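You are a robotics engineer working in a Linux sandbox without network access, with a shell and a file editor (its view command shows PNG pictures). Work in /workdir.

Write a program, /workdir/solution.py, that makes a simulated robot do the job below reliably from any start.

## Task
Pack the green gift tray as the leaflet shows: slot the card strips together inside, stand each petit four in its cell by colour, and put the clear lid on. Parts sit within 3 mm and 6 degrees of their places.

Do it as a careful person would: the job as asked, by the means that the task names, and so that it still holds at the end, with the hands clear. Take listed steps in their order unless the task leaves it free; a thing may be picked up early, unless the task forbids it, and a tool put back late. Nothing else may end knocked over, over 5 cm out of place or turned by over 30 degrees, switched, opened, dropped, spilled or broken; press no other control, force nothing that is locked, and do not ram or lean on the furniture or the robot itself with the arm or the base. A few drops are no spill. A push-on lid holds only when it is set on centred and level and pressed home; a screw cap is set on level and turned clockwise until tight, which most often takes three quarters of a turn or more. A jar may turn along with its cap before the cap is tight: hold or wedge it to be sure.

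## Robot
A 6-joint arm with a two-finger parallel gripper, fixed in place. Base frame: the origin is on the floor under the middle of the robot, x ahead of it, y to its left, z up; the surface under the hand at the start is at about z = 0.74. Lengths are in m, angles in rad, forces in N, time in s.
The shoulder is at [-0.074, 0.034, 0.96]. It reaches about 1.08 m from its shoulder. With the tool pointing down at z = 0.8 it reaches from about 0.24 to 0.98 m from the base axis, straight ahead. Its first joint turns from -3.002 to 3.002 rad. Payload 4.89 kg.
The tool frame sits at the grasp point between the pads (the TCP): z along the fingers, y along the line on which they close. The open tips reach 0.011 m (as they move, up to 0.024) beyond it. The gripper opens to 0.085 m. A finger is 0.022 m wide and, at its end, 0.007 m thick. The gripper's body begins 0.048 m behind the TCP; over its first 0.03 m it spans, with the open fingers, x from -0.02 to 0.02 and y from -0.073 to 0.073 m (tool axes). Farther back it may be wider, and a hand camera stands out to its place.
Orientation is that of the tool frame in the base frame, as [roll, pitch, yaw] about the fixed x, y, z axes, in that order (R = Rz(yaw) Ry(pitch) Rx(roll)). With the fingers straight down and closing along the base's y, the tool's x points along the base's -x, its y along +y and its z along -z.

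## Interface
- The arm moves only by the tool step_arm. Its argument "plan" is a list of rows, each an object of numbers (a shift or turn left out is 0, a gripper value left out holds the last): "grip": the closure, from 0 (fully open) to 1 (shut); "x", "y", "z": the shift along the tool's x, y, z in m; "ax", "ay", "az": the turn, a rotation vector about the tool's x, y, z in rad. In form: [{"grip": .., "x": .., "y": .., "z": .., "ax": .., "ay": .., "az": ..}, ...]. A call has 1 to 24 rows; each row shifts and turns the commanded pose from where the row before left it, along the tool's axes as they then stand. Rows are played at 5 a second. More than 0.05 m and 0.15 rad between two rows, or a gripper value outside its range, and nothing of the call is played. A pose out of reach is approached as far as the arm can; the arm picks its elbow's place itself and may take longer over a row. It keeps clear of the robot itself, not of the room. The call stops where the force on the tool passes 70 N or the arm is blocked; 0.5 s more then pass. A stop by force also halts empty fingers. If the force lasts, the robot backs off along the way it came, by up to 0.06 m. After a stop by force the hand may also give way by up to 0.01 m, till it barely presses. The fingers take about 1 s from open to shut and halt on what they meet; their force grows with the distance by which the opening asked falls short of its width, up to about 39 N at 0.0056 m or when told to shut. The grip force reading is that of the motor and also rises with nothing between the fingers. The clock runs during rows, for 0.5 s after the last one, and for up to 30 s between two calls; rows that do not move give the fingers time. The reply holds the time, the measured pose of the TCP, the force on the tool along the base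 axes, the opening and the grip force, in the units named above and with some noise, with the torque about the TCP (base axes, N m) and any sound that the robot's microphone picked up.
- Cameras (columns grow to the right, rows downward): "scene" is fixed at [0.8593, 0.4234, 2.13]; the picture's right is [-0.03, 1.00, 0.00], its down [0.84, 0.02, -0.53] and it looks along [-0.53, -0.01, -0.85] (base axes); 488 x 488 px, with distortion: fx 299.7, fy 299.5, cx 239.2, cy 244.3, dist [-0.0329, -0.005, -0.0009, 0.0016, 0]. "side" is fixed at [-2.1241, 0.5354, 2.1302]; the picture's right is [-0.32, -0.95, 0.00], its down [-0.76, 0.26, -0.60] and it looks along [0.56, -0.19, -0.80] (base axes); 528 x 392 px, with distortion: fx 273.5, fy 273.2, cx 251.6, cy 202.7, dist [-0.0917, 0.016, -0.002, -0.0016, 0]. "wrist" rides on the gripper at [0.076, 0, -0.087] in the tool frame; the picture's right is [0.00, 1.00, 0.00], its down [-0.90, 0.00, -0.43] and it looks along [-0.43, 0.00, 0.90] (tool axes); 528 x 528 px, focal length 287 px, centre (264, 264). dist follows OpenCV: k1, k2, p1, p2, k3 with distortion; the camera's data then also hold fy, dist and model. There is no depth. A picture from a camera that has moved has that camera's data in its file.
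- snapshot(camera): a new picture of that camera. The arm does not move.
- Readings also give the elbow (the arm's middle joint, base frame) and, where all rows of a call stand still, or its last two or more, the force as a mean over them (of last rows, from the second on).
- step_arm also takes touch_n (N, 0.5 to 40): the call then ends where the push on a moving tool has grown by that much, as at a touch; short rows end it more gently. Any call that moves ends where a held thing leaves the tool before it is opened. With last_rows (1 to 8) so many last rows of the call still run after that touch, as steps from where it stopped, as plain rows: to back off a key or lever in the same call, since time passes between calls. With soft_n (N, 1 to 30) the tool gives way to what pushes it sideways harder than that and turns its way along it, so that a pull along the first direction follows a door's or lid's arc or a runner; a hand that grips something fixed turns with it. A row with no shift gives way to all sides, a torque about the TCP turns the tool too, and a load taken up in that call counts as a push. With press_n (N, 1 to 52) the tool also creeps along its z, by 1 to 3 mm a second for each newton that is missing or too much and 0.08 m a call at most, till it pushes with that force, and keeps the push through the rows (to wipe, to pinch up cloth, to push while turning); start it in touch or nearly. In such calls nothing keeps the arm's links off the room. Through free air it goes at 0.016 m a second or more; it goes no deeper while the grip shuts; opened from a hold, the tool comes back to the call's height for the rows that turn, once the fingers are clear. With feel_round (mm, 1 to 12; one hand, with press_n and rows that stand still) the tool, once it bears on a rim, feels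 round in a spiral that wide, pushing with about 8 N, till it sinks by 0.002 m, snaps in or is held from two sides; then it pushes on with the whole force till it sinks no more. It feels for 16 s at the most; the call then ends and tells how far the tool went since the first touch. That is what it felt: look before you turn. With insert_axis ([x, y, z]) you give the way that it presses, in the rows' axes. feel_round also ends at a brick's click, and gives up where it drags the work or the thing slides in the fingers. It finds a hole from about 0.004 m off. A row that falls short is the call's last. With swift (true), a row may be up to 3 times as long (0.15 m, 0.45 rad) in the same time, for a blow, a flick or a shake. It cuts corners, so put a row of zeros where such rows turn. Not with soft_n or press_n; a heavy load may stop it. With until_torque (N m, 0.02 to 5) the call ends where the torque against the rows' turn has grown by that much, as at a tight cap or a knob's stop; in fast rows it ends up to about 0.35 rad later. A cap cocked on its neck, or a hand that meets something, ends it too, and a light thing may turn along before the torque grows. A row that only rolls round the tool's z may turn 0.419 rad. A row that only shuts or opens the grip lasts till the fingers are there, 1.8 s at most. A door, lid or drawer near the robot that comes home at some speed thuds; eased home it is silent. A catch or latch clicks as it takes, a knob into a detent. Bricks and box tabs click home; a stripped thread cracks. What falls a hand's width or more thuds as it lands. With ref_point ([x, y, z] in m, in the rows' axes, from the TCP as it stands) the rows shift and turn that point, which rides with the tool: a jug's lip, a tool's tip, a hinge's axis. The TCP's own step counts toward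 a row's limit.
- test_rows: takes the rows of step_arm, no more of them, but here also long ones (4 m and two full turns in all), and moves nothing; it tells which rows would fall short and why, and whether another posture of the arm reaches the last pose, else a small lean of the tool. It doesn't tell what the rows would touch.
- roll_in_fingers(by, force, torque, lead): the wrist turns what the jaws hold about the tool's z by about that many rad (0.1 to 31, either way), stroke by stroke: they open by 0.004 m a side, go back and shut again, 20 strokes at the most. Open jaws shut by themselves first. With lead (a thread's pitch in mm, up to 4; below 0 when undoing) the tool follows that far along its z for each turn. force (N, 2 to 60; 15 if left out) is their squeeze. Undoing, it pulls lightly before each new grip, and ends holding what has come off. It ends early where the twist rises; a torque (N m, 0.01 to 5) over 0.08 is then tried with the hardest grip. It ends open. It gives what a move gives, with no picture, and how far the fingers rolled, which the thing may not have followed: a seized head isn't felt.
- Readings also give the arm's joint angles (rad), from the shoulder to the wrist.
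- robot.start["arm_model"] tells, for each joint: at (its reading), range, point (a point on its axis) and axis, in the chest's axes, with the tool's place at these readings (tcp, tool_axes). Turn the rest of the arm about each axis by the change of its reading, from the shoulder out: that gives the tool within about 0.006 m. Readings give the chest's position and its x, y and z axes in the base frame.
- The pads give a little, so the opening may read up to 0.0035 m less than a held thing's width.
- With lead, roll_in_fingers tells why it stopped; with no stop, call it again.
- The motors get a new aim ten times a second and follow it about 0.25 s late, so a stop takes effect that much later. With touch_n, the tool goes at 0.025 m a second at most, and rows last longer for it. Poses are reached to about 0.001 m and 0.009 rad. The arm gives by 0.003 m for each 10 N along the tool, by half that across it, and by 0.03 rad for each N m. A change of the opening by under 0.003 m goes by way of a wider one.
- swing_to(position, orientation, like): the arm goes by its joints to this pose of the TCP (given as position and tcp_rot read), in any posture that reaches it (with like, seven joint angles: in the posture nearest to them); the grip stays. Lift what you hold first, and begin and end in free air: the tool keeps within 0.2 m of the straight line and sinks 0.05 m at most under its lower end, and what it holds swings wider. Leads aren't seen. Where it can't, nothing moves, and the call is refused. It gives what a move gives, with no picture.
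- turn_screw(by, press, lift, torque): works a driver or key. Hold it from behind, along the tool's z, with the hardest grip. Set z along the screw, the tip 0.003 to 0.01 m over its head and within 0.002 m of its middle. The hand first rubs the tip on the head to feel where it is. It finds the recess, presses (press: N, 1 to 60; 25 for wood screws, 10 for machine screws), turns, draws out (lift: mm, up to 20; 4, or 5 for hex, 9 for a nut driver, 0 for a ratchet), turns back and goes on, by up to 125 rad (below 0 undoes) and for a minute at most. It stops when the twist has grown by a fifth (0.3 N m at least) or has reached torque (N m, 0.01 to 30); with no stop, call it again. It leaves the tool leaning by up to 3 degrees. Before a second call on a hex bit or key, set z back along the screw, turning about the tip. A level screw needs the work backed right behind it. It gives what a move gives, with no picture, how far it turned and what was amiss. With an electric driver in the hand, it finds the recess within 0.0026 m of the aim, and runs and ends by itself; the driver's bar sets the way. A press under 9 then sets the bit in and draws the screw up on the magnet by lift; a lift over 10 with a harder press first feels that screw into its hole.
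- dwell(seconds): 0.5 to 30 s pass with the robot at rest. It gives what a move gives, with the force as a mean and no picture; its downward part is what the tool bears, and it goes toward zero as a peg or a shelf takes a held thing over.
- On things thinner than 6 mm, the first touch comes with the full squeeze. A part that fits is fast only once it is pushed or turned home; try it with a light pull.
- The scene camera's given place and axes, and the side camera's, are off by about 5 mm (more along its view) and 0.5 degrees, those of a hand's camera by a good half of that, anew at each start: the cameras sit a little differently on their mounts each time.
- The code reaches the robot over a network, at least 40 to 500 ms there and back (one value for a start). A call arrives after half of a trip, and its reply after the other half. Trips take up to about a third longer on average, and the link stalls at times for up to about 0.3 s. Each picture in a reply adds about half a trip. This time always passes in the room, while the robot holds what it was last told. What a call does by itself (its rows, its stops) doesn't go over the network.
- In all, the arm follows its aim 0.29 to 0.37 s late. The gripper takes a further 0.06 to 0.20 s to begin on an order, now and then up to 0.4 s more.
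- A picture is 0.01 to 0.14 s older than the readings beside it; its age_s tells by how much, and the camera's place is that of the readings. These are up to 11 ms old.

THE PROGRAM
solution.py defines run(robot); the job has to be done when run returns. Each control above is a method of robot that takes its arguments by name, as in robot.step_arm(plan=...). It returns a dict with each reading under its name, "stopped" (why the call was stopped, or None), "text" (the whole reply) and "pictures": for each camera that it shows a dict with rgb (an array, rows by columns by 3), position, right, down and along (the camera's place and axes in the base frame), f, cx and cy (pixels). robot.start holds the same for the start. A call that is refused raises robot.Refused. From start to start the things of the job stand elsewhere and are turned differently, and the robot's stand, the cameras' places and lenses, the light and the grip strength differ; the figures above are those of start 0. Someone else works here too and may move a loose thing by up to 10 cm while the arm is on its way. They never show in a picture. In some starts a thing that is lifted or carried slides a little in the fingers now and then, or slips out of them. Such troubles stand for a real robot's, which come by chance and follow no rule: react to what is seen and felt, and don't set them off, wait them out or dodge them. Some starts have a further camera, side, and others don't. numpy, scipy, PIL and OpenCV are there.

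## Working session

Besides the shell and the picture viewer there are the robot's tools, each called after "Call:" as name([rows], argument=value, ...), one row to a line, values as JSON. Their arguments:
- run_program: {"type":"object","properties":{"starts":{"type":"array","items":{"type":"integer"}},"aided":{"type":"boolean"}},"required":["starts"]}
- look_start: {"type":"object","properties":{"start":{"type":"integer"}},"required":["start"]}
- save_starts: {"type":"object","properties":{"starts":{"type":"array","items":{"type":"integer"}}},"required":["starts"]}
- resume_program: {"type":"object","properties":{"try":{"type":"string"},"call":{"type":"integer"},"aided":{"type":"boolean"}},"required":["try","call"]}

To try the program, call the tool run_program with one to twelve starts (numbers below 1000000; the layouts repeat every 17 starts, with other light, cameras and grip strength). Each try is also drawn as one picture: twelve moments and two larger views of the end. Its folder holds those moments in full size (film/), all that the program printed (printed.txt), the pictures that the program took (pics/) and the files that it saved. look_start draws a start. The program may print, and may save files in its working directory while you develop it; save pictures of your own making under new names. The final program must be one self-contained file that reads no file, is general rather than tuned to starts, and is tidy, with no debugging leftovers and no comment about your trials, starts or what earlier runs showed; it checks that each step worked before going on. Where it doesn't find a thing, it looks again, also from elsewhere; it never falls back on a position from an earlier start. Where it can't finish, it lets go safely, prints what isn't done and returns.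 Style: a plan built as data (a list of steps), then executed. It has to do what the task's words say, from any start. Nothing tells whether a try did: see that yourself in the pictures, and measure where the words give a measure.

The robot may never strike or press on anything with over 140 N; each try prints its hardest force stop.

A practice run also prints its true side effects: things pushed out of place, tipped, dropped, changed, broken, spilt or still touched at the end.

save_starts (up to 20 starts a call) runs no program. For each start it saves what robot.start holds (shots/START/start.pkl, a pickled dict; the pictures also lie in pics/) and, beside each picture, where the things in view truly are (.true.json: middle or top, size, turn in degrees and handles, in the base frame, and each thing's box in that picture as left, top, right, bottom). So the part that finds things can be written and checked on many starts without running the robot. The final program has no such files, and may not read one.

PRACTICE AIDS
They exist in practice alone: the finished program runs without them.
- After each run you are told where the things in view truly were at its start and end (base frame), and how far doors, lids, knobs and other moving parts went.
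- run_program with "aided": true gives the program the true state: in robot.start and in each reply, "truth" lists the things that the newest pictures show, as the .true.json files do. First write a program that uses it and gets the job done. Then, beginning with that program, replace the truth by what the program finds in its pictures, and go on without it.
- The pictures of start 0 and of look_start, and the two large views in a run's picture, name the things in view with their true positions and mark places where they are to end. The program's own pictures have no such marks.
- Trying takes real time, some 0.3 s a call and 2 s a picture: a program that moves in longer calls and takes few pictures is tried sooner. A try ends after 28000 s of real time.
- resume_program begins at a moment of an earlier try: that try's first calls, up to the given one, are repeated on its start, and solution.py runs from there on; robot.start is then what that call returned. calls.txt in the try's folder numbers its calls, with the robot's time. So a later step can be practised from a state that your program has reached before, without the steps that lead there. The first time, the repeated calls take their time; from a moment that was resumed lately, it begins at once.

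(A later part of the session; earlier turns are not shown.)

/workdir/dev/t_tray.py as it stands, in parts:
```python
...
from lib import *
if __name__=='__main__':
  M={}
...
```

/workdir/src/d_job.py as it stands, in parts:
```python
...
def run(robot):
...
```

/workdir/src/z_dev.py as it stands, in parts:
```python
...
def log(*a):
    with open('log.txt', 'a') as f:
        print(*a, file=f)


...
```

```bash
cd /workdir; grep -n "" runs/009_start4/log.txt | sed -n '1,135p' | cut -c1-210 | sed 's/T \[[^]]*\] //' | grep -v "pic " | tail -105
```

```text
1:==== look over the table
2:  #1 t1.4 n3  [-164.6, 535.8, 1039.8] [3.142, 0.0, 3.142] F [0.2, 0.3, -0.3] w 0.0851 0.0 mean force: [-0.19, 0.11, 0.07] joints allow a turn about the tool's z of: [1.222, -4.712]
3:  #2 t5.4 n15  [102.6, 501.2, 1177.1] [3.138, 0.1, -1.663] F [0.1, -0.1, 0.5] w 0.0851 0.1 mean force: [0.0, -0.12, 0.28] joints allow a turn about the tool's z of: [3.316, -2.793]
5:  #4 t8.9 n11  [401.0, 363.3, 1178.5] [-3.141, 0.101, -2.325] F [-0.1, -0.9, -0.1] w 0.0851 0.0 mean force: [0.52, -0.58, 0.04] joints allow a turn about the tool's z of: [3.316, -2.618]
7:  #6 t12.3 n10  [548.7, 102.3, 1181.7] [3.14, 0.101, -2.932] F [-0.1, 0.0, 0.0] w 0.0851 0.0 mean force: [0.34, -0.95, -0.14] joints allow a turn about the tool's z of: [3.316, -2.618]
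9:survey [ 0.374       0.586       0.74       -0.78539816] [0.554      0.334      0.772      0.83775804] [ 0.251       0.443       0.7834     -0.73303829] [('pink', [-6.0, 639.0, 773.0]), ('pink', [139.0, 763.0
10:==== check the camera against the tray
11:  #8 t20.7 n18  [371.1, 587.1, 1048.9] [-3.138, -0.002, -2.36] F [0.6, -0.2, 0.7] w 0.0851 0.0 mean force: [-0.96, 0.67, 0.03] joints allow a turn about the tool's z of: [2.967, -3.142
13:tray [0.0, -4.4, 0.0, 18.3]
14:  #10 t24.6 n13  [437.1, 519.5, 870.5] [3.138, 0.0, 2.373] F [-0.7, 0.2, 0.1] w 0.0851 0.1 joints allow a turn about the tool's z of: [1.571, -4.538]
15:  #11 t26.4 n4  [436.5, 520.1, 818.6] [3.141, -0.001, 2.374] F [-0.3, -0.3, 0.1] w 0.0851 0.1 mean force: [0.31, 0.06, -0.2] joints allow a turn about the tool's z of: [1.571, -4.538]
17:  #13 t28.4 n3  [437.6, 519.1, 868.6] [3.141, -0.001, 2.374] F [0.0, 0.1, 0.0] w 0.0851 0.2 joints allow a turn about the tool's z of: [1.571, -4.538]
18:  #14 t30.3 n5  [371.7, 581.9, 908.6] [3.141, -0.001, 2.374] F [-0.4, 0.4, -1.1] w 0.0851 0.1 mean force: [-0.75, 0.13, 0.38] joints allow a turn about the tool's z of: [1.396, -4.712]
20:  #16 t34.7 n15  [374.9, 580.4, 1048.9] [3.14, 0.0, -2.337] F [0.0, 0.6, -0.5] w 0.0851 0.0 mean force: [0.02, -0.3, 0.15] joints allow a turn about the tool's z of: [2.967, -2.967]
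22:  #18 t37.6 n8  [303.8, 509.3, 869.9] [3.141, 0.351, -2.335] F [-0.1, 0.1, -0.8] w 0.0851 0.1 mean force: [-0.3, 0.01, -0.04] joints allow a turn about the tool's z of: [2.967, -3.142]
24:  #20 t40.6 n8  [386.0, 595.4, 879.9] [3.14, -0.346, -2.335] F [-0.9, 0.8, 0.4] w 0.0851 0.0 mean force: [-0.24, -0.17, 0.41] joints allow a turn about the tool's z of: [2.967, -2.967]
26:  #22 t45.4 n17  [371.8, 581.0, 909.4] [3.14, 0.002, -0.768] F [-0.2, 0.0, 0.8] w 0.0851 0.0 mean force: [-0.09, -0.01, -0.17] joints allow a turn about the tool's z of: [4.538, -1.571]
28:  #24 t47.5 n4  [308.1, 643.4, 868.7] [3.14, 0.0, -0.768] F [-0.4, -0.5, -0.7] w 0.0851 0.1 joints allow a turn about the tool's z of: [4.363, -1.571]
29:  #25 t49.2 n4  [309.7, 643.5, 818.6] [3.14, 0.002, -0.768] F [-0.6, 0.2, 0.3] w 0.0851 0.1 mean force: [0.07, 0.15, -0.59] joints allow a turn about the tool's z of: [4.363, -1.571]
31:mount [0.6, -1.4, 1.0, -0.4, 0.4, -1.0] [372.9, 581.4, 739.9, -766.7] 0.2884750966960536
32:==== stand the long strip in the tray
33:  #27 t51.4 n3  [309.0, 644.3, 870.2] [3.14, 0.002, -0.768] F [-0.5, 0.0, 0.1] w 0.0851 0.0 joints allow a turn about the tool's z of: [4.363, -1.571]
34:  #28 t55.1 n14  [554.4, 335.0, 999.6] [3.14, -0.004, -2.307] F [0.3, 0.4, -0.3] w 0.0851 0.1 mean force: [-0.18, -0.75, -0.18] joints allow a turn about the tool's z of: [3.491, -2.443]
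35:  #29 t57.6 n3  [554.4, 335.2, 999.6] [3.14, -0.003, -2.305] F [-0.5, 0.0, -0.5] w 0.016 0.0 mean force: [0.06, -0.08, -0.1] joints allow a turn about the tool's z of: [3.491, -2.443]
37:strips 1
38:  #31 t60.0 n4  [598.5, 286.3, 969.8] [-3.141, -0.003, -2.271] F [0.1, -0.6, 0.3] w 0.0166 0.0 mean force: [0.31, -0.26, -0.24] joints allow a turn about the tool's z of: [3.665, -2.443]
40:strip [605.1, 294.4, 772.0, 872.7]
41:  #33 t62.8 n7  [605.0, 296.4, 808.2] [-3.141, -0.003, -2.271] F [0.1, 1.0, -0.3] w 0.0158 0.0 mean force: [0.53, 0.11, -0.54] joints allow a turn about the tool's z of: [3.665, -2.443]
42:  #34 t64.3 n3  [604.9, 292.8, 810.3] [-3.141, -0.003, -2.271] F [0.3, 0.0, 0.3] w 0.0163 0.0 mean force: [0.06, 0.14, -0.07] joints allow a turn about the tool's z of: [3.665, -2.443]
43:  #35 t65.8 n3  [605.5, 294.8, 811.3] [-3.141, -0.003, -2.271] F [-0.5, 0.2, 0.9] w 0.0163 0.1 mean force: [0.08, 0.28, 0.09] joints allow a turn about the tool's z of: [3.665, -2.443]
44:  #36 t68.0 n6 {'touch_n': 3} [604.9, 294.3, 784.5] [3.14, -0.003, -2.271] F [0.5, 1.1, -0.4] w 0.0163 0.1 joints allow a turn about the tool's z of: [3.665, -2.443]
46:  #38 t70.3 n3  [605.0, 294.3, 784.7] [-3.141, -0.003, -2.271] F [0.0, -0.9, -0.6] w 0.0021 15.3 mean force: [-0.14, 0.02, -0.16] joints allow a turn about the tool's z of: [3.665, -2.44
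48:  #40 t73.1 n7  [604.4, 295.5, 805.0] [-3.141, -0.003, -2.271] F [-0.5, 0.2, -0.3] w 0.0021 15.3 mean force: [-0.08, -0.38, -0.44] joints allow a turn about the tool's z of: [3.665, -2.443
49:  #41 t75.2 n6  [605.1, 294.5, 866.3] [-3.141, -0.003, -2.271] F [0.2, 0.2, 0.1] w 0.0021 15.2 mean force: [-0.04, -0.3, -0.01] joints allow a turn about the tool's z of: [3.665, -2.443
51:  #43 t77.0 n2  [605.4, 294.4, 870.3] [-3.141, -0.003, -2.271] F [0.1, 0.3, -0.3] w 0.0021 15.2 joints allow a turn about the tool's z of: [3.665, -2.443]
52:  #44 t81.1 n16  [376.4, 581.4, 969.1] [-3.14, -0.002, 2.377] F [0.7, 0.2, 0.3] w 0.0021 15.2 mean force: [-0.29, 0.09, -0.03] joints allow a turn about the tool's z of: [1.396, -4.538
54:tray [-0.2, 0.4, 0.0, 0.1]
55:  #46 t84.4 n10  [371.8, 581.6, 815.7] [-3.14, -0.002, 2.377] F [0.6, -0.3, -0.1] w 0.0021 15.7 mean force: [-0.29, 0.19, -0.58] joints allow a turn about the tool's z of: [1.396, -4.
56:  #47 t86.0 n3  [372.3, 582.5, 815.3] [-3.14, -0.002, 2.377] F [-0.7, 0.7, -0.1] w 0.0021 14.6 mean force: [-0.19, -0.3, -0.06] joints allow a turn about the tool's z of: [1.396, -4.712]
57:  #48 t87.5 n3  [373.0, 581.2, 816.5] [-3.14, -0.002, 2.377] F [-0.1, -0.5, 0.6] w 0.0021 15.3 mean force: [-0.38, -0.09, -0.12] joints allow a turn about the tool's z of: [1.396, -4.
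59:  #50 t89.2 n2 {'touch_n': 8} [372.9, 581.0, 812.4] [-3.14, -0.002, 2.377] F [-0.3, -0.7, -0.2] w 0.0021 15.6 joints allow a turn about the tool's z of: [1.396, -4.712]
60:  #51 t90.7 n3 {'touch_n': 8} [372.9, 581.2, 808.5] [-3.14, -0.002, 2.377] F [0.1, 0.3, 0.0] w 0.0021 15.4 joints allow a turn about the tool's z of: [1.396, -4.712]
61:  #52 t92.2 n3 {'touch_n': 8} [372.8, 581.3, 805.4] [-3.14, -0.002, 2.377] F [1.3, 0.4, -0.7] w 0.0021 15.5 joints allow a turn about the tool's z of: [1.396, -4.712]
62:  #53 t93.7 n3 {'touch_n': 8} [373.0, 581.3, 801.5] [-3.14, -0.002, 2.377] F [-0.5, -0.1, -1.0] w 0.0021 14.9 joints allow a turn about the tool's z of: [1.396, -4.712]
63:  #54 t95.3 n3 {'touch_n': 8} [372.9, 581.3, 796.8] [-3.14, -0.002, 2.377] F [-0.3, 0.1, 0.2] w 0.0021 15.8 joints allow a turn about the tool's z of: [1.396, -4.712]
64:  #55 t96.8 n3 {'touch_n': 8} [373.3, 582.0, 792.6] [-3.14, -0.002, 2.377] F [-0.3, 0.2, 0.4] w 0.0021 15.3 joints allow a turn about the tool's z of: [1.396, -4.712]
65:  #56 t98.3 n3 {'touch_n': 8} [373.3, 581.9, 788.5] [-3.14, -0.002, 2.377] F [-0.7, -0.1, -0.1] w 0.0021 15.4 joints allow a turn about the tool's z of: [1.396, -4.712]
66:  #57 t99.8 n3 {'touch_n': 8} [372.3, 582.2, 784.6] [-3.14, -0.002, 2.377] F [-0.3, -1.0, 0.9] w 0.0021 15.1 joints allow a turn about the tool's z of: [1.396, -4.712]
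67:  #58 t101.3 n3 {'touch_n': 8} [372.8, 581.4, 782.7] [-3.14, -0.003, 2.377] F [-0.3, -0.8, 4.6] w 0.0021 15.2 joints allow a turn about the tool's z of: [1.396, -4.712]
68:  #59 t102.9 n3  [372.9, 581.5, 782.7] [3.141, -0.002, 2.377] F [0.5, -0.4, 4.7] w 0.0021 15.4 mean force: [-0.89, -0.3, 4.1] joints allow a turn about the tool's z of: [1.396, -4.712
70:  #61 t105.7 n3  [372.9, 581.5, 782.7] [-3.14, -0.002, 2.377] F [0.0, -0.3, -0.6] w 0.0159 0.1 mean force: [-0.08, -0.12, -0.07] joints allow a turn about the tool's z of: [1.396, -4.
71:  #62 t108.0 n7  [373.8, 580.7, 820.8] [-3.14, -0.002, 2.377] F [-0.3, -0.3, 0.0] w 0.0159 0.0 mean force: [-0.33, -0.22, 0.04] joints allow a turn about the tool's z of: [1.396, -4.538
72:  #63 t109.5 n3  [372.5, 579.9, 873.6] [3.141, -0.002, 2.377] F [-0.1, 0.3, 0.8] w 0.0159 0.1 joints allow a turn about the tool's z of: [1.396, -4.712]
73:  #64 t113.5 n15  [373.4, 581.3, 971.9] [3.136, 0.002, -2.342] F [-0.1, 0.5, -0.2] w 0.0159 0.1 mean force: [0.01, -0.06, 0.36] joints allow a turn about the tool's z of: [2.967, -3.142
75:tray [0.4, -0.4, 0.0, 2.5]
76:==== slot short strip 3 onto it
77:  #66 t117.0 n11  [550.5, 331.8, 1001.5] [3.14, 0.0, -2.273] F [-0.4, -0.2, 0.8] w 0.0159 0.0 mean force: [-0.11, -0.53, 0.19] joints allow a turn about the tool's z of: [3.491, -2.443
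78:  #67 t118.5 n3  [550.4, 332.0, 1001.5] [3.14, 0.0, -2.273] F [-0.3, 0.9, -0.2] w 0.0159 0.0 mean force: [-0.13, -0.27, -0.07] joints allow a turn about the tool's z of: [3.491, -2.443
80:strips 5
81:  #69 t121.1 n5  [464.5, 325.6, 873.7] [3.14, 0.002, -2.271] F [-0.3, -0.2, -0.3] w 0.0159 0.1 joints allow a turn about the tool's z of: [3.491, -2.443]
82:  #70 t122.7 n3  [464.3, 323.7, 861.7] [3.14, 0.0, -2.272] F [-0.2, 0.3, -0.6] w 0.0159 0.2 mean force: [0.04, -0.14, -0.33] joints allow a turn about the tool's z of: [3.491, -2.443]
84:strip [464.5, 321.2, 772.0, 874.5]
85:  #72 t124.8 n4  [464.4, 319.8, 810.2] [3.14, 0.0, -2.272] F [-0.2, -0.2, 0.4] w 0.0159 0.1 mean force: [0.35, 0.02, -0.2] joints allow a turn about the tool's z of: [3.491, -2.443]
86:  #73 t126.3 n3  [463.6, 321.3, 810.2] [3.14, 0.0, -2.272] F [1.1, 0.4, 0.2] w 0.0159 0.1 mean force: [0.02, 0.28, -0.1] joints allow a turn about the tool's z of: [3.491, -2.443]
87:  #74 t127.8 n3  [465.2, 321.7, 810.1] [3.14, 0.0, -2.272] F [0.1, -1.0, -0.4] w 0.0159 0.0 mean force: [-0.24, -0.06, -0.08] joints allow a turn about the tool's z of: [3.491, -2.443]
88:  #75 t129.8 n5 {'touch_n': 3} [465.0, 321.8, 785.6] [3.14, 0.002, -2.272] F [0.7, 0.5, -0.2] w 0.0159 0.0 joints allow a turn about the tool's z of: [3.491, -2.443]
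90:  #77 t132.1 n3  [464.9, 321.8, 785.6] [3.14, 0.0, -2.272] F [-0.1, -0.5, 0.7] w 0.0016 16.0 mean force: [-0.01, -0.15, -0.1] joints allow a turn about the tool's z of: [3.491, -2.443]
92:  #79 t134.9 n7  [465.5, 322.4, 806.6] [3.14, 0.0, -2.272] F [-0.8, 0.0, -0.3] w 0.0016 15.2 mean force: [-0.21, 0.04, -0.28] joints allow a turn about the tool's z of: [3.491, -2.443]
93:  #80 t137.0 n6  [464.6, 322.7, 866.3] [3.14, 0.0, -2.272] F [0.4, 0.3, 0.6] w 0.0016 15.8 mean force: [-0.45, -0.19, 0.18] joints allow a turn about the tool's z of: [3.491, -2.443]
95:  #82 t138.8 n2  [464.3, 322.6, 869.3] [3.14, 0.0, -2.272] F [-0.1, -0.5, -0.4] w 0.0016 15.7 joints allow a turn about the tool's z of: [3.491, -2.443]
96:  #83 t142.3 n13  [374.8, 584.4, 880.5] [3.138, 0.0, -2.339] F [0.2, 0.5, 0.0] w 0.0016 15.2 mean force: [-0.41, 0.31, 0.05] joints allow a turn about the tool's z of: [2.967, -3.142]
98:tray [-0.0, 0.1, 0.0, -1.4]
99:  #85 t144.9 n6  [373.6, 581.8, 815.3] [3.138, 0.0, -2.337] F [0.5, -0.1, 0.4] w 0.0016 15.2 mean force: [0.05, 0.2, -0.05] joints allow a turn about the tool's z of: [2.967, -3.142]
100:  #86 t146.4 n3  [373.6, 581.8, 815.4] [3.138, 0.0, -2.337] F [0.1, -0.1, -0.3] w 0.0016 15.4 mean force: [-0.07, -0.05, 0.01] joints allow a turn about the tool's z of: [2.967, -2.967
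102:  #88 t148.3 n2 {'touch_n': 8} [373.8, 582.8, 812.2] [3.138, 0.0, -2.339] F [0.0, -0.3, 0.1] w 0.0016 15.2 joints allow a turn about the tool's z of: [2.967, -3.142]
103:  #89 t149.8 n3 {'touch_n': 8} [372.8, 582.1, 809.2] [3.138, 0.0, -2.337] F [0.4, -0.9, 0.3] w 0.0016 14.9 joints allow a turn about the tool's z of: [2.967, -3.142]
104:  #90 t151.4 n3 {'touch_n': 8} [374.6, 582.4, 805.3] [3.138, 0.0, -2.337] F [-0.1, 0.1, 0.3] w 0.0016 15.6 joints allow a turn about the tool's z of: [2.967, -2.967]
105:  #91 t152.9 n3 {'touch_n': 8} [374.5, 582.5, 801.7] [3.138, 0.0, -2.337] F [-0.3, 0.2, -1.1] w 0.0016 15.5 joints allow a turn about the tool's z of: [2.967, -2.967]
106:  #92 t154.4 n3 {'touch_n': 8} [373.7, 583.0, 797.6] [3.138, 0.0, -2.337] F [-0.4, 0.1, -0.1] w 0.0016 15.2 joints allow a turn about the tool's z of: [2.967, -3.142]
107:  #93 t156.0 n3 {'touch_n': 8} [373.8, 581.9, 794.0] [3.138, 0.0, -2.337] F [0.0, 0.1, 0.4] w 0.0016 15.6 joints allow a turn about the tool's z of: [2.967, -3.142]
108:  #94 t157.8 n3 {'touch_n': 8} [374.2, 582.2, 794.0] [3.138, 0.0, -2.337] F [-0.4, -0.4, 1.1] w 0.0016 14.8 joints allow a turn about the tool's z of: [2.967, -2.967] stopped in row 3:
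109:  #95 t159.3 n3  [374.2, 582.3, 794.0] [3.138, 0.0, -2.337] F [0.5, 0.0, 1.3] w 0.0016 15.9 mean force: [0.05, 0.18, 0.95] joints allow a turn about the tool's z of: [2.967, -2.967]
111:  #97 t161.5 n3  [374.2, 582.3, 794.2] [3.138, 0.0, -2.339] F [1.2, 1.5, 1.3] w 0.0158 0.0 mean force: [-0.06, 0.15, 0.6] joints allow a turn about the tool's z of: [2.967, -2.967]
112:  #98 t163.8 n7  [374.4, 582.1, 834.1] [3.138, 0.0, -2.339] F [0.4, 0.4, -0.7] w 0.0158 0.1 mean force: [-0.11, -0.12, -0.3] joints allow a turn about the tool's z of: [2.967, -2.967]
113:  #99 t165.9 n6  [372.0, 583.1, 970.2] [3.138, 0.0, -2.337] F [0.5, -0.3, 0.3] w 0.0158 0.1 mean force: [-0.19, -0.17, 0.3] joints allow a turn about the tool's z of: [2.967, -3.142]
115:tray [0.4, 0.3, 0.0, 1.1]
116:==== slot short strip 1 onto it
117:  #101 t169.5 n11  [554.5, 331.0, 997.2] [3.138, 0.0, -2.302] F [1.1, -0.4, -0.3] w 0.0158 0.1 mean force: [-0.1, -0.58, 0.25] joints allow a turn about the tool's z of: [3.491, -2.4
118:  #102 t171.1 n3  [554.5, 331.1, 997.1] [3.138, 0.0, -2.302] F [0.2, -1.0, -1.2] w 0.0158 0.0 mean force: [-0.01, -0.13, -0.26] joints allow a turn about the tool's z of: [3.491, -2.443
120:strips 3
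121:  #104 t173.6 n5  [496.7, 295.1, 869.8] [3.139, 0.0, -2.269] F [-0.4, 0.0, -0.2] w 0.0158 0.1 joints allow a turn about the tool's z of: [3.491, -2.443]
122:  #105 t175.2 n3  [494.8, 296.0, 859.4] [3.139, 0.0, -2.269] F [-0.1, -0.1, -0.1] w 0.0158 0.0 mean force: [-0.13, 0.05, -0.33] joints allow a turn about the tool's z of: [3.491, -2.44
124:strip [495.3, 295.4, 772.0, 871.8]
125:  #107 t177.3 n4  [496.2, 296.6, 809.6] [3.139, 0.0, -2.269] F [-0.3, -0.2, 0.2] w 0.0158 0.1 mean force: [0.42, 0.3, -0.3] joints allow a turn about the tool's z of: [3.491, -2.443]
126:  #108 t178.8 n3  [496.0, 295.8, 809.5] [3.139, 0.0, -2.269] F [0.8, 0.3, 0.5] w 0.0158 0.1 mean force: [0.11, -0.01, -0.02] joints allow a turn about the tool's z of: [3.491, -2.443]
127:  #109 t180.3 n3  [494.9, 296.1, 809.5] [3.139, 0.0, -2.269] F [0.6, -0.3, -0.4] w 0.0158 0.0 mean force: [-0.04, -0.22, 0.19] joints allow a turn about the tool's z of: [3.491, -2.443]
128:  #110 t182.3 n5 {'touch_n': 3} [494.7, 295.4, 785.0] [3.139, -0.002, -2.269] F [0.3, 0.0, 0.0] w 0.0158 0.1 joints allow a turn about the tool's z of: [3.491, -2.443]
130:  #112 t184.6 n3  [494.6, 295.5, 785.4] [3.139, 0.0, -2.269] F [0.3, -0.8, -0.7] w 0.0021 15.2 mean force: [0.09, -0.08, -0.11] joints allow a turn about the tool's z of: [3.491, -2.443
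132:  #114 t187.4 n7  [494.3, 294.9, 805.0] [3.139, 0.0, -2.269] F [0.4, -0.1, -0.3] w 0.0021 15.7 mean force: [-0.09, -0.07, -0.04] joints allow a turn about the tool's z of: [3.491, -2.443]
133:  #115 t189.5 n6  [494.7, 295.7, 865.6] [3.139, 0.0, -2.269] F [0.1, 0.4, 0.4] w 0.0021 15.0 mean force: [-0.47, 0.03, 0.23] joints allow a turn about the tool's z of: [3.491, -2.443]
135:  #117 t191.3 n2  [494.9, 296.8, 870.6] [3.139, 0.0, -2.269] F [0.1, 0.1, 0.1] w 0.0021 15.5 joints allow a turn about the tool's z of: [3.491, -2.443]
```

View /workdir/runs/009_start4/film.png

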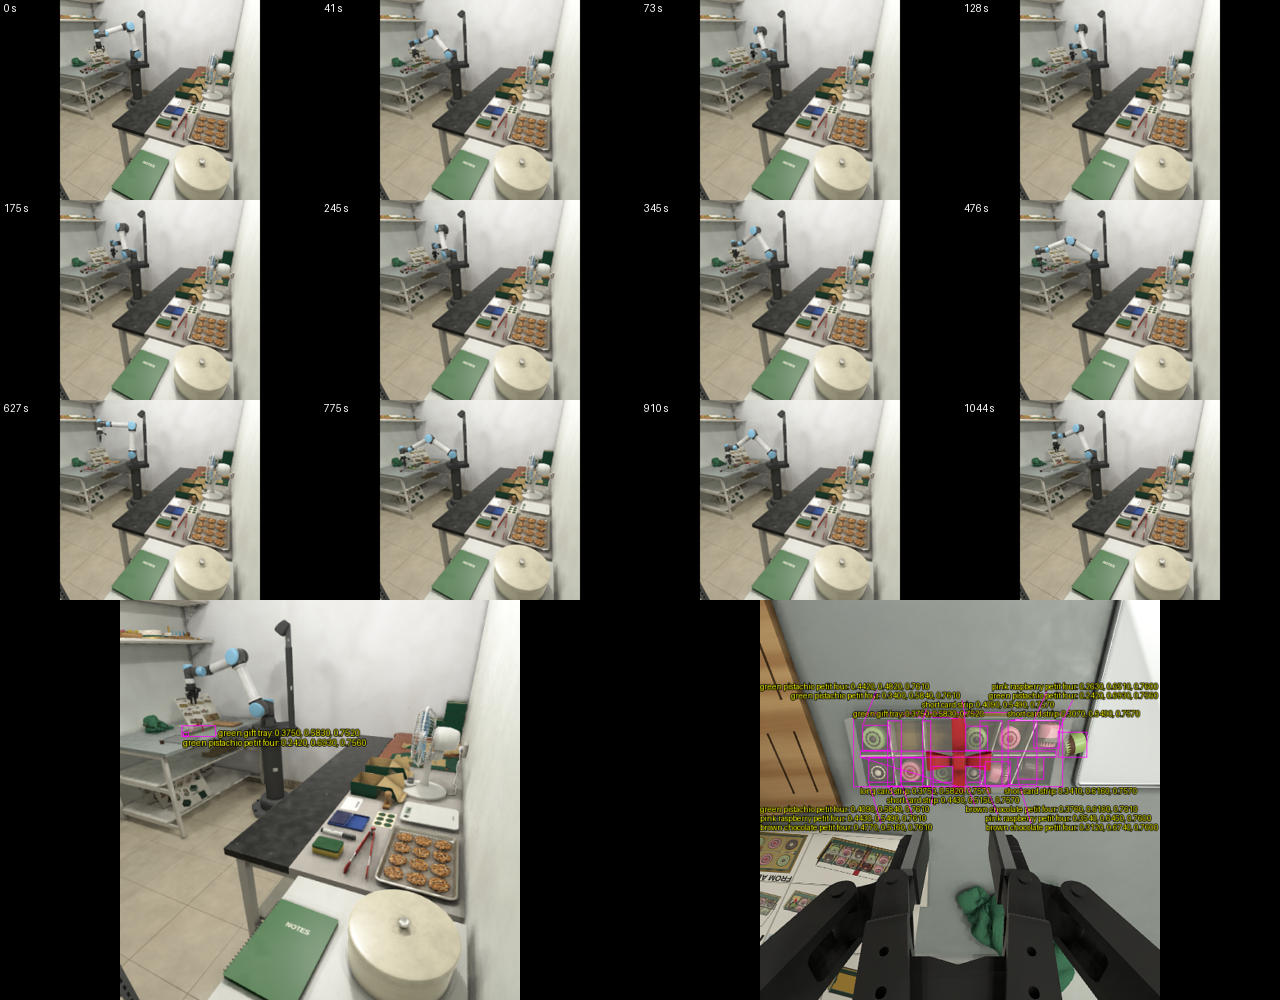

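```bash
cd /workdir && cat > lg.py <<'E'
#!/usr/bin/env python3
# lg.py run [from_call to_call]  : compact log
import sys,re
d=sys.argv[1]; L=open(f'runs/{d}/log.txt').read().split('\n')
a,b=(int(sys.argv[2]),int(sys.argv[3])) if len(sys.argv)>3 else (None,None)
n=0
for l in L:
    m=re.match(r'  #(\d+) ',l)
    if m: n=int(m.group(1))
    l=re.sub(r'joints allow a turn[^\]]*\]','',l); l=re.sub(r'T \[[^\]]*\] ','',l); l=l.replace('mean force:','M').replace(', ',' ').replace("; the commanded pose is now the measured one",'')
    if a is None:
        if (not m and not l.startswith(('  ','Trace','tray [')) and l) or (m and ('left the' in l or 'passed' in l or 'reach' in l or 'block' in l or 'sound' in l or 'click' in l or 'thud' in l)): print(n,l[:170])
    elif a<=n<=b and (m or not l.startswith(('  ','Trace'))): print(l[:190])
E
chmod +x lg.py; ./lg.py 009_start4 | tail -n +12 | grep -v "^[0-9]* s\(ingle\|trip \)"
```

```text
103 strips 3
138 ==== slot short strip 5 onto it
141 strips 3
175 ==== slot short strip 2 onto it
178 strips 1
188   #188 t299.4 n7  [554.0 428.9 806.7] [3.142 0.0 -2.264] F [0.4 -1.3 1.1] w 0.0 16.7 M [-0.04 -0.14 0.05]  stopped in row 7: the held thing left the tool
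188 <run_path>.Trouble: the arm stopped short (stopped in row 7: the held thing left the tool)
196 survey [ 0.374       0.582       0.74       -0.78539816] [0.554      0.334      0.772      0.83775804] [ 0.251       0.443       0.7834     -0.73303829] [('pink' [96.0 71
199 strips 1
234 ==== slot short strip 4 onto it
238 strips 1
271 ==== stand a brown petit four in row 1 cell 3
274 cake brown [-100.0 772.0 773.0] pitch 0.0 turn 0.0 0.040453586843728816
276 ring [-100.1 771.9 771.9]
281 depth 0.024 width 0.0311
285 held [0.5 1.4 -15.0] [0.4 0.2 -15.5]
289 release False [0.4 -0.2 39.1]
292 RESULT brown 0.024 [0.5 0.2 35.8]
292 ==== stand a brown petit four in row 1 cell 6
295 cake brown [-36.0 837.0 773.0] pitch 0.0 turn 0.0 0.030825831571481985
297 ring [-35.7 837.5 772.1]
302 depth 0.025 width 0.0311
305   #305 t493.8 n24  [314.8 695.4 870.5] [-3.138 0.005 -1.977] F [0.5 0.3 0.2] w 0.0288 0.1  stopped in row 16: the held thing left the tool
305 <run_path>.Trouble: the arm stopped short (stopped in row 16: the held thing left the tool)
313 survey [ 0.374       0.586       0.74       -0.78539816] [0.554      0.334      0.772      0.83775804] [ 0.248       0.443       0.7834     -0.73303829] [('pink' [96.0 71
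318 cake brown [95.0 803.5 773.0] pitch 0.0 turn 0.0 0.01515483260632848
320 ring [95.2 802.4 775.4]
324 depth 0.025 width 0.0311
328 held [0.5 1.2 -15.9] [-0.2 0.0 -17.4]
333 release False [-0.2 -0.5 37.7]
336 RESULT brown 0.025 [-0.5 -0.3 36.2]
336 ==== stand a brown petit four in row 2 cell 1
336 <run_path>.Trouble: no brown petit four is known
344 survey [ 0.374       0.586       0.74       -0.78539816] [0.554      0.334      0.772      0.83775804] [ 0.248       0.443       0.7834     -0.73303829] [('pink' [138.0 7
344 <run_path>.Trouble: no brown petit four is known
355 survey [ 0.374       0.586       0.74       -0.78539816] [0.554      0.334      0.772      0.83775804] [ 0.248       0.443       0.7834     -0.73303829] [('pink' [96.0 71
355 ==== stand a brown petit four in row 2 cell 4
355 <run_path>.Trouble: no brown petit four is known
365 survey [ 0.374       0.586       0.74       -0.78539816] [0.554      0.334      0.772      0.83775804] [ 0.251       0.443       0.7834     -0.73303829] [('pink' [96.0 71
365 <run_path>.Trouble: no brown petit four is known
373 survey [ 0.374       0.586       0.74       -0.78539816] [0.554      0.334      0.772      0.83775804] [ 0.251       0.443       0.7834     -0.73303829] [('pink' [96.0 71
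373 ==== stand a pink petit four in row 1 cell 2
378 cake pink [-7.0 638.0 773.0] pitch 0.0 turn 0.0 0.07725123579893572
380 ring [-6.9 638.3 771.5]
383 depth 0.022 width 0.032
387 held [-0.8 0.3 -12.4] [-0.6 -0.0 -13.1]
391 release True None
394 RESULT pink 0.022 None
394 ==== stand a pink petit four in row 1 cell 5
397 cake pink [96.0 718.0 773.0] pitch 0.0 turn 0.0 0.013999314450309837
399 ring [95.5 717.5 775.3]
403 depth 0.023 width 0.0312
406   #406 t697.1 n16  [302.6 648.6 871.0] [-3.141 0.0 -2.016] F [-0.7 0.0 0.5] w 0.0294 0.2  stopped in row 10: the held thing left the tool
406 <run_path>.Trouble: the arm stopped short (stopped in row 10: the held thing left the tool)
414 survey [ 0.374       0.586       0.74       -0.78539816] [0.554      0.334      0.772      0.83775804] [ 0.251       0.443       0.7834     -0.73303829] [('pink' [138.5 7
418 cake pink [137.5 761.0 773.0] pitch 0.0 turn 0.0 0.013451548599745362
420 ring [137.8 760.3 774.5]
425 depth 0.023 width 0.0315
429 held [-1.3 -0.1 -14.9] [-1.2 0.1 -15.0]
434 release False [-0.0 -0.3 39.3]
437 RESULT pink 0.023 [-0.1 -0.3 34.2]
437 ==== stand a pink petit four in row 2 cell 2
440 cake pink [180.5 803.0 773.0] pitch 0.0 turn 0.0 0.01130112302445049
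442 ring [180.4 802.7 774.5]
447 depth 0.022 width 0.0322
451 held [0.2 0.5 -14.5] [-0.0 0.0 -14.4]
456 release False [-0.3 -0.4 39.2]
459 RESULT pink 0.022 [-0.3 -0.1 34.3]
459 ==== stand a pink petit four in row 2 cell 5
459 <run_path>.Trouble: no pink petit four is known
467 survey [ 0.374       0.586       0.74       -0.78539816] [0.554      0.334      0.772      0.83775804] [ 0.248       0.443       0.7834     -0.73303829] [('pink' [305.0 6
467 <run_path>.Trouble: no pink petit four is known
476 survey [ 0.374       0.582       0.74       -0.78539816] [0.554      0.334      0.772      0.83775804] [ 0.248       0.443       0.7834     -0.73303829] [('pink' [442.0 5
476 ==== stand a green petit four in row 1 cell 1
479 cake green [75.0 548.0 773.0] pitch 0.0 turn 0.0 0.013995607767183199
481 ring [75.0 548.5 771.3]
486 depth 0.02 width 0.0321
490 held [0.7 0.4 -11.3] [0.8 0.1 -11.7]
495 release True None
498 RESULT green 0.02 None
498 ==== stand a green petit four in row 1 cell 4
501 cake green [138.0 676.0 773.0] pitch 0.0 turn 0.0 0.02019593358530157
503 ring [138.0 675.5 774.5]
508 depth 0.026 width 0.0316
512 held [0.4 -0.5 -18.1] [0.2 0.0 -18.0]
516 release False [-0.7 0.1 37.6]
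519 RESULT green 0.026 [-0.8 0.5 34.5]
519 ==== stand a green petit four in row 2 cell 3
522 cake green [180.0 718.0 773.0] pitch 0.0 turn 0.0 0.022040750896270216
524 ring [180.2 717.8 774.9]
528 depth 0.024 width 0.032
533 held [2.5 -0.7 -14.2] [2.3 0.1 -14.0]
538 release False [-1.6 0.6 40.0]
541 RESULT green 0.024 [-1.6 1.0 34.2]
541 ==== stand a green petit four in row 2 cell 6
544 cake green [223.0 761.0 773.0] pitch 0.0 turn 0.0 0.05147207533000561
546 ring [222.7 760.5 773.9]
550 depth 0.025 width 0.0319
554 held [-0.7 0.2 -18.7] [-0.7 0.1 -17.9]
559 release False [-1.0 -0.0 37.5]
562 RESULT green 0.025 [-1.0 0.1 34.3]
562 ==== put the lid on
567 lid [248.0 443.0 783.4 -733.0] [249.2 442.8 783.4 -737.8]
572 gripped [-0.5 1.3 -27.1] None
576 held None
605 lid end [374.7 583.9 787.2 -775.0] [374.5 581.4 740.0 -775.8]
```

```bash
cd /workdir && ./lg.py 009_start9 | grep -v "^[0-9]* s\(ingle\|trip \|urvey\)" | grep -v "ValueError\|====" | head -60
```

```text
26 mount [-1.2 1.6 -4.2 -2.6 1.7 -2.4] [427.7 435.0 739.7 -904.3] 0.5776093412189085
30 strips 1
41   #41 t80.5 n6  [641.6 131.1 866.5] [-3.142 0.0 -2.478] F [0.3 -0.5 -0.2] w 0.0001 27.7 M [-0.02 -0.03 0.39]  stopped in row 6: the held thing left the tool
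41 <run_path>.Trouble: the arm stopped short (stopped in row 6: the held thing left the tool)
52 strips 0
63 strips 5
102 strips 4
141 strips 3
180 strips 2
217 strips 1
348 cake pink [65.5 465.5 773.0] pitch 0.0 turn 0.0 0.04130454440533691
350 ring [66.1 465.7 770.4]
355 depth 0.022 width 0.0318
359 held [0.4 -1.6 -14.5] [0.2 -0.2 -14.2]
364 release False [-0.1 1.4 38.0]
367 RESULT pink 0.022 [-0.4 1.7 33.4]
370 cake pink [166.5 576.5 773.0] pitch 0.0 turn 0.0 0.010205260981621587
372 ring [166.2 576.3 774.4]
376 depth 0.023 width 0.032
380 held [-0.4 -1.1 -15.4] [-0.1 -0.2 -15.6]
385 release False [-0.3 -0.2 37.7]
388 RESULT pink 0.023 [-0.7 0.4 33.4]
391 cake pink [208.5 619.5 773.0] pitch 0.0 turn 0.0 0.010224547459732461
393 ring [208.7 619.3 773.5]
398 depth 0.022 width 0.0322
402 held [-0.6 1.2 -15.8] [-0.8 -0.1 -14.8]
407 release False [-0.1 -0.3 41.1]
410 RESULT pink 0.022 [-0.2 0.1 33.6]
413 cake pink [251.5 662.5 773.0] pitch 0.0 turn 0.08726646259971638 0.01076886468445578
416 ring [251.0 661.8 773.2]
420 depth 0.023 width 0.0321
424 held [-1.4 1.0 -13.0] [-2.0 -0.1 -11.5]
428 release False [-0.7 0.8 41.8]
431 RESULT pink 0.023 [-0.9 0.9 33.5]
434 cake green [150.5 503.5 773.0] pitch 0.0 turn 0.0 0.018663566933905036
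437 ring [150.6 502.8 774.6]
441 depth 0.02 width 0.0323
445 held [0.3 0.7 -12.6] [0.4 -0.2 -12.3]
450 release False [0.2 1.3 41.2]
453 RESULT green 0.02 [-0.1 1.5 35.7]
456 cake green [208.5 534.5 773.0] pitch 0.0 turn 0.0 0.026672378650819117
459 ring [208.4 534.0 775.3]
464 depth 0.026 width 0.0321
468 held [1.1 0.2 -16.9] [1.2 -0.0 -17.7]
473 release False [0.3 -1.2 36.1]
476 RESULT green 0.026 [0.1 -0.9 33.6]
479 cake green [251.5 577.5 773.0] pitch 0.0 turn 0.0 0.02566787665873657
481 ring [250.9 576.6 774.2]
485 depth 0.024 width 0.0321
489 held [1.4 -1.2 -16.2] [1.4 -0.1 -15.7]
494 release False [-0.0 0.1 37.7]
497 RESULT green 0.024 [-0.1 0.6 35.3]
500 cake green [293.5 619.5 773.0] pitch 0.0 turn 0.0 0.045281844217985534
502 ring [293.6 619.2 773.3]
507 depth 0.025 width 0.0322
511 held [0.3 0.4 -17.2] [-0.0 -0.1 -16.2]
515 release False [-0.6 0.6 37.4]
518 RESULT green 0.025 [-0.6 0.6 33.6]
523 lid [299.0 323.0 783.4 -733.0] [298.7 320.2 783.4 -719.1]
529 gripped [-0.8 -0.7 -26.2] [299.2 320.4 783.2 -717.6]
```

```bash
cd /workdir && cat > pv.py <<'E'
#!/usr/bin/env python3
# pv.py cols size run:call run:call-call ...   (pictures by call number) -> v/a.png
import sys,glob,cv2,numpy as np
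cols,size=int(sys.argv[1]),int(sys.argv[2]); ims=[]; run=None
for a in sys.argv[3:]:
    if ':' in a: run,a=a.split(':')
    lo,hi=(list(map(int,a.split('-')))*2)[:2]
    for f in sorted(glob.glob(f'runs/{run}/pics/*_wrist.png'),key=lambda f:int(f.split('/')[-1].split('_')[0])):
        n=int(f.split('/')[-1].split('_')[0])-1
        if lo<=n<=hi:
            im=cv2.resize(cv2.imread(f),(size,size),interpolation=cv2.INTER_AREA if size<528 else cv2.INTER_CUBIC); cv2.putText(im,f'{run.split("start")[1]}:{n}',(4,16),0,0.55,(0,255,255),2); ims.append(im)
while len(ims)%cols: ims.append(np.zeros_like(ims[0]))
cv2.imwrite('v/a.png',np.vstack([np.hstack(ims[i:i+cols]) for i in range(0,len(ims),cols)]))
E
chmod +x pv.py; ./pv.py 4 440 009_start4:187 199 289 306-312 391 494-498 009_start9:42-46 52; ./lg.py 009_start9 36 42;  ./lg.py 009_start4 300 306; ./lg.py 009_start4 402 406; grep -n -i "thud\|sound\|click" runs/009_start*/log.txt | cut -c1-60
```

```text
  #36 t72.0 n5 {'touch_n': 3} [640.9 131.8 786.1] [3.142 0.0 -2.479] F [-0.1 -0.9 -0.4] w 0.0163 0.1 
  #37 pic 038
  #38 t74.8 n3  [640.9 131.9 786.1] [3.141 0.0 -2.476] F [0.2 -0.2 0.2] w 0.0019 32.7 M [-0.1 0.07 -0.08] 
  #39 pic 040
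  #40 t77.8 n7  [641.0 133.0 805.9] [-3.14 0.0 -2.478] F [-0.8 0.3 -1.0] w 0.0019 32.6 M [0.07 0.04 -0.19] 
  #41 t80.5 n6  [641.6 131.1 866.5] [-3.142 0.0 -2.478] F [0.3 -0.5 -0.2] w 0.0001 27.7 M [-0.02 -0.03 0.39]  stopped in row 6: the held thing left the tool
<run_path>.Trouble: the arm stopped short (stopped in row 6: the held thing left the tool)

  #42 t82.8 n6  [640.0 131.1 1001.0] [-3.14 0.0 -2.478] F [0.0 0.1 -0.2] w 0.0001 27.8 M [-0.26 -0.42 0.58] 
  #300 t481.4 n3  [-35.6 837.5 808.0] [3.138 0.0 -1.463] F [-1.3 -0.6 0.1] w 0.0461 0.1 M [-0.01 -0.17 -0.09] 
  #301 t483.4 n5 {'touch_n': 2} [-35.5 838.5 788.2] [3.138 0.0 -1.463] F [0.4 -0.2 -0.1] w 0.0461 0.0 
  #302 t485.8 n3  [-35.5 838.6 788.2] [3.138 0.0 -1.463] F [0.0 -0.4 0.3] w 0.0311 3.6 M [0.01 -0.17 0.04] 
depth 0.025 width 0.0311
  #303 t488.1 n7  [-35.1 838.7 808.0] [3.138 0.0 -1.463] F [-0.4 0.8 -0.1] w 0.0311 4.1 M [-0.15 0.15 0.09] 
  #304 t489.9 n4  [-35.1 837.1 870.4] [3.138 0.0 -1.463] F [0.7 -0.7 -0.3] w 0.0311 4.0 
  #305 t493.8 n24  [314.8 695.4 870.5] [-3.138 0.005 -1.977] F [0.5 0.3 0.2] w 0.0288 0.1  stopped in row 16: the held thing left the tool
<run_path>.Trouble: the arm stopped short (stopped in row 16: the held thing left the tool)

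  #306 t495.9 n6  [312.9 696.1 1000.9] [-3.138 0.004 -1.976] F [0.2 0.1 0.2] w 0.0288 0.0 M [0.26 -0.64 0.37] 
  #402 t688.3 n5 {'touch_n': 2} [96.2 717.8 791.2] [3.14 -0.004 -1.62] F [0.1 1.0 -0.1] w 0.0465 0.1 
  #403 t690.2 n3  [96.2 717.7 791.1] [3.14 -0.004 -1.62] F [0.0 -0.3 0.7] w 0.0312 3.2 M [0.11 0.28 0.16] 
depth 0.023 width 0.0312
  #404 t692.7 n7  [95.6 717.8 811.6] [3.14 -0.004 -1.62] F [0.2 0.4 -0.8] w 0.0312 3.3 M [-0.26 -0.16 -0.14] 
  #405 t694.4 n4  [96.2 718.2 871.6] [3.14 -0.004 -1.62] F [-0.9 1.3 -1.0] w 0.0312 3.0 
  #406 t697.1 n16  [302.6 648.6 871.0] [-3.141 0.0 -2.016] F [-0.7 0.0 0.5] w 0.0294 0.2  stopped in row 10: the held thing left the tool
<run_path>.Trouble: the arm stopped short (stopped in row 10: the held thing left the tool)
```

View /workdir/v/a.png

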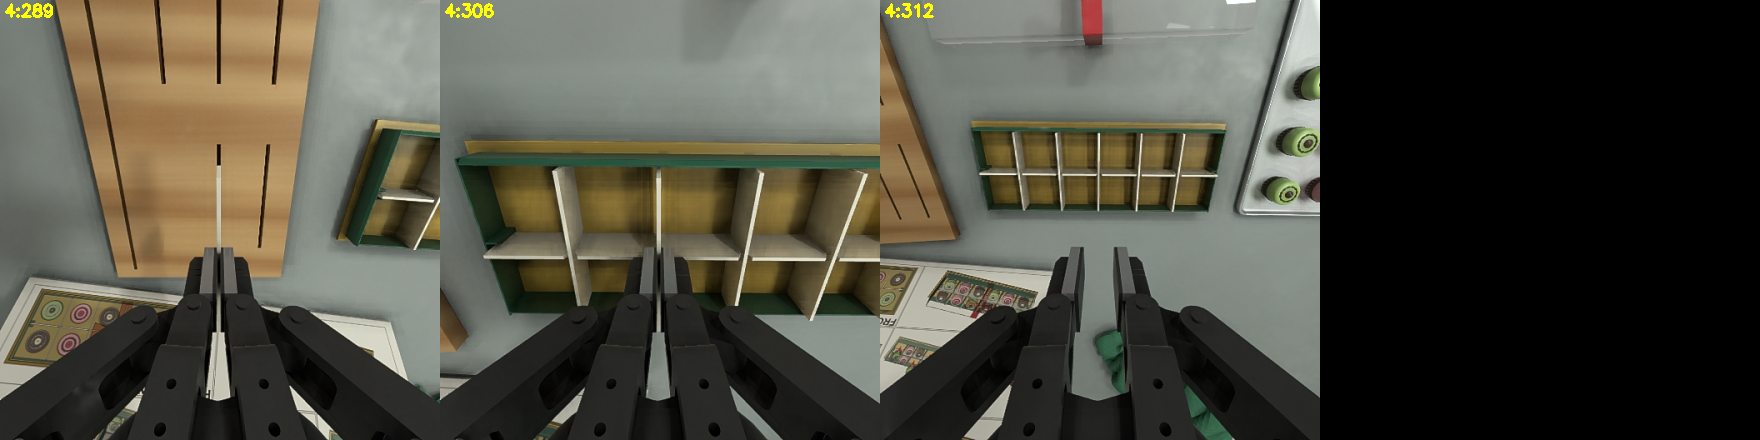

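```bash
cd /workdir && cat > pv.py <<'E'
#!/usr/bin/env python3
# pv.py cols size run:call run:call-call ...   (pictures by call number) -> v/a.png
import sys,glob,re,cv2,numpy as np
def pics(run):
    F=sorted(glob.glob(f'runs/{run}/pics/*_wrist.png'),key=lambda f:int(f.split('/')[-1].split('_')[0]))[1:]
    N=[int(n) for n in re.findall(r'#(\d+) pic',open(f'runs/{run}/log.txt').read())]
    return dict(zip(N,F[len(F)-len(N):] if len(F)>=len(N) else F))
if __name__=='__main__':
  cols,size=int(sys.argv[1]),int(sys.argv[2]); ims=[]; run=None
  for a in sys.argv[3:]:
    if ':' in a: run,a=a.split(':')
    lo,hi=(list(map(int,a.split('-')))*2)[:2]
    for n,f in pics(run).items():
        if lo<=n<=hi:
            im=cv2.resize(cv2.imread(f),(size,size),interpolation=cv2.INTER_AREA if size<528 else cv2.INTER_CUBIC); cv2.putText(im,f'{run.split("start")[1]}:{n}',(4,16),0,0.55,(0,255,255),2); ims.append(im)
  while len(ims)%cols: ims.append(np.zeros_like(ims[0]))
  cv2.imwrite('v/a.png',np.vstack([np.hstack(ims[i:i+cols]) for i in range(0,len(ims),cols)]))
E
ls runs/009_start4/pics/*wrist.png | wc -l; grep -c " pic " runs/009_start4/log.txt; ./pv.py 4 440 009_start4:187 199 289 292 311 391 394 495 498 009_start9:39 52 348
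```

```text
154
153
```

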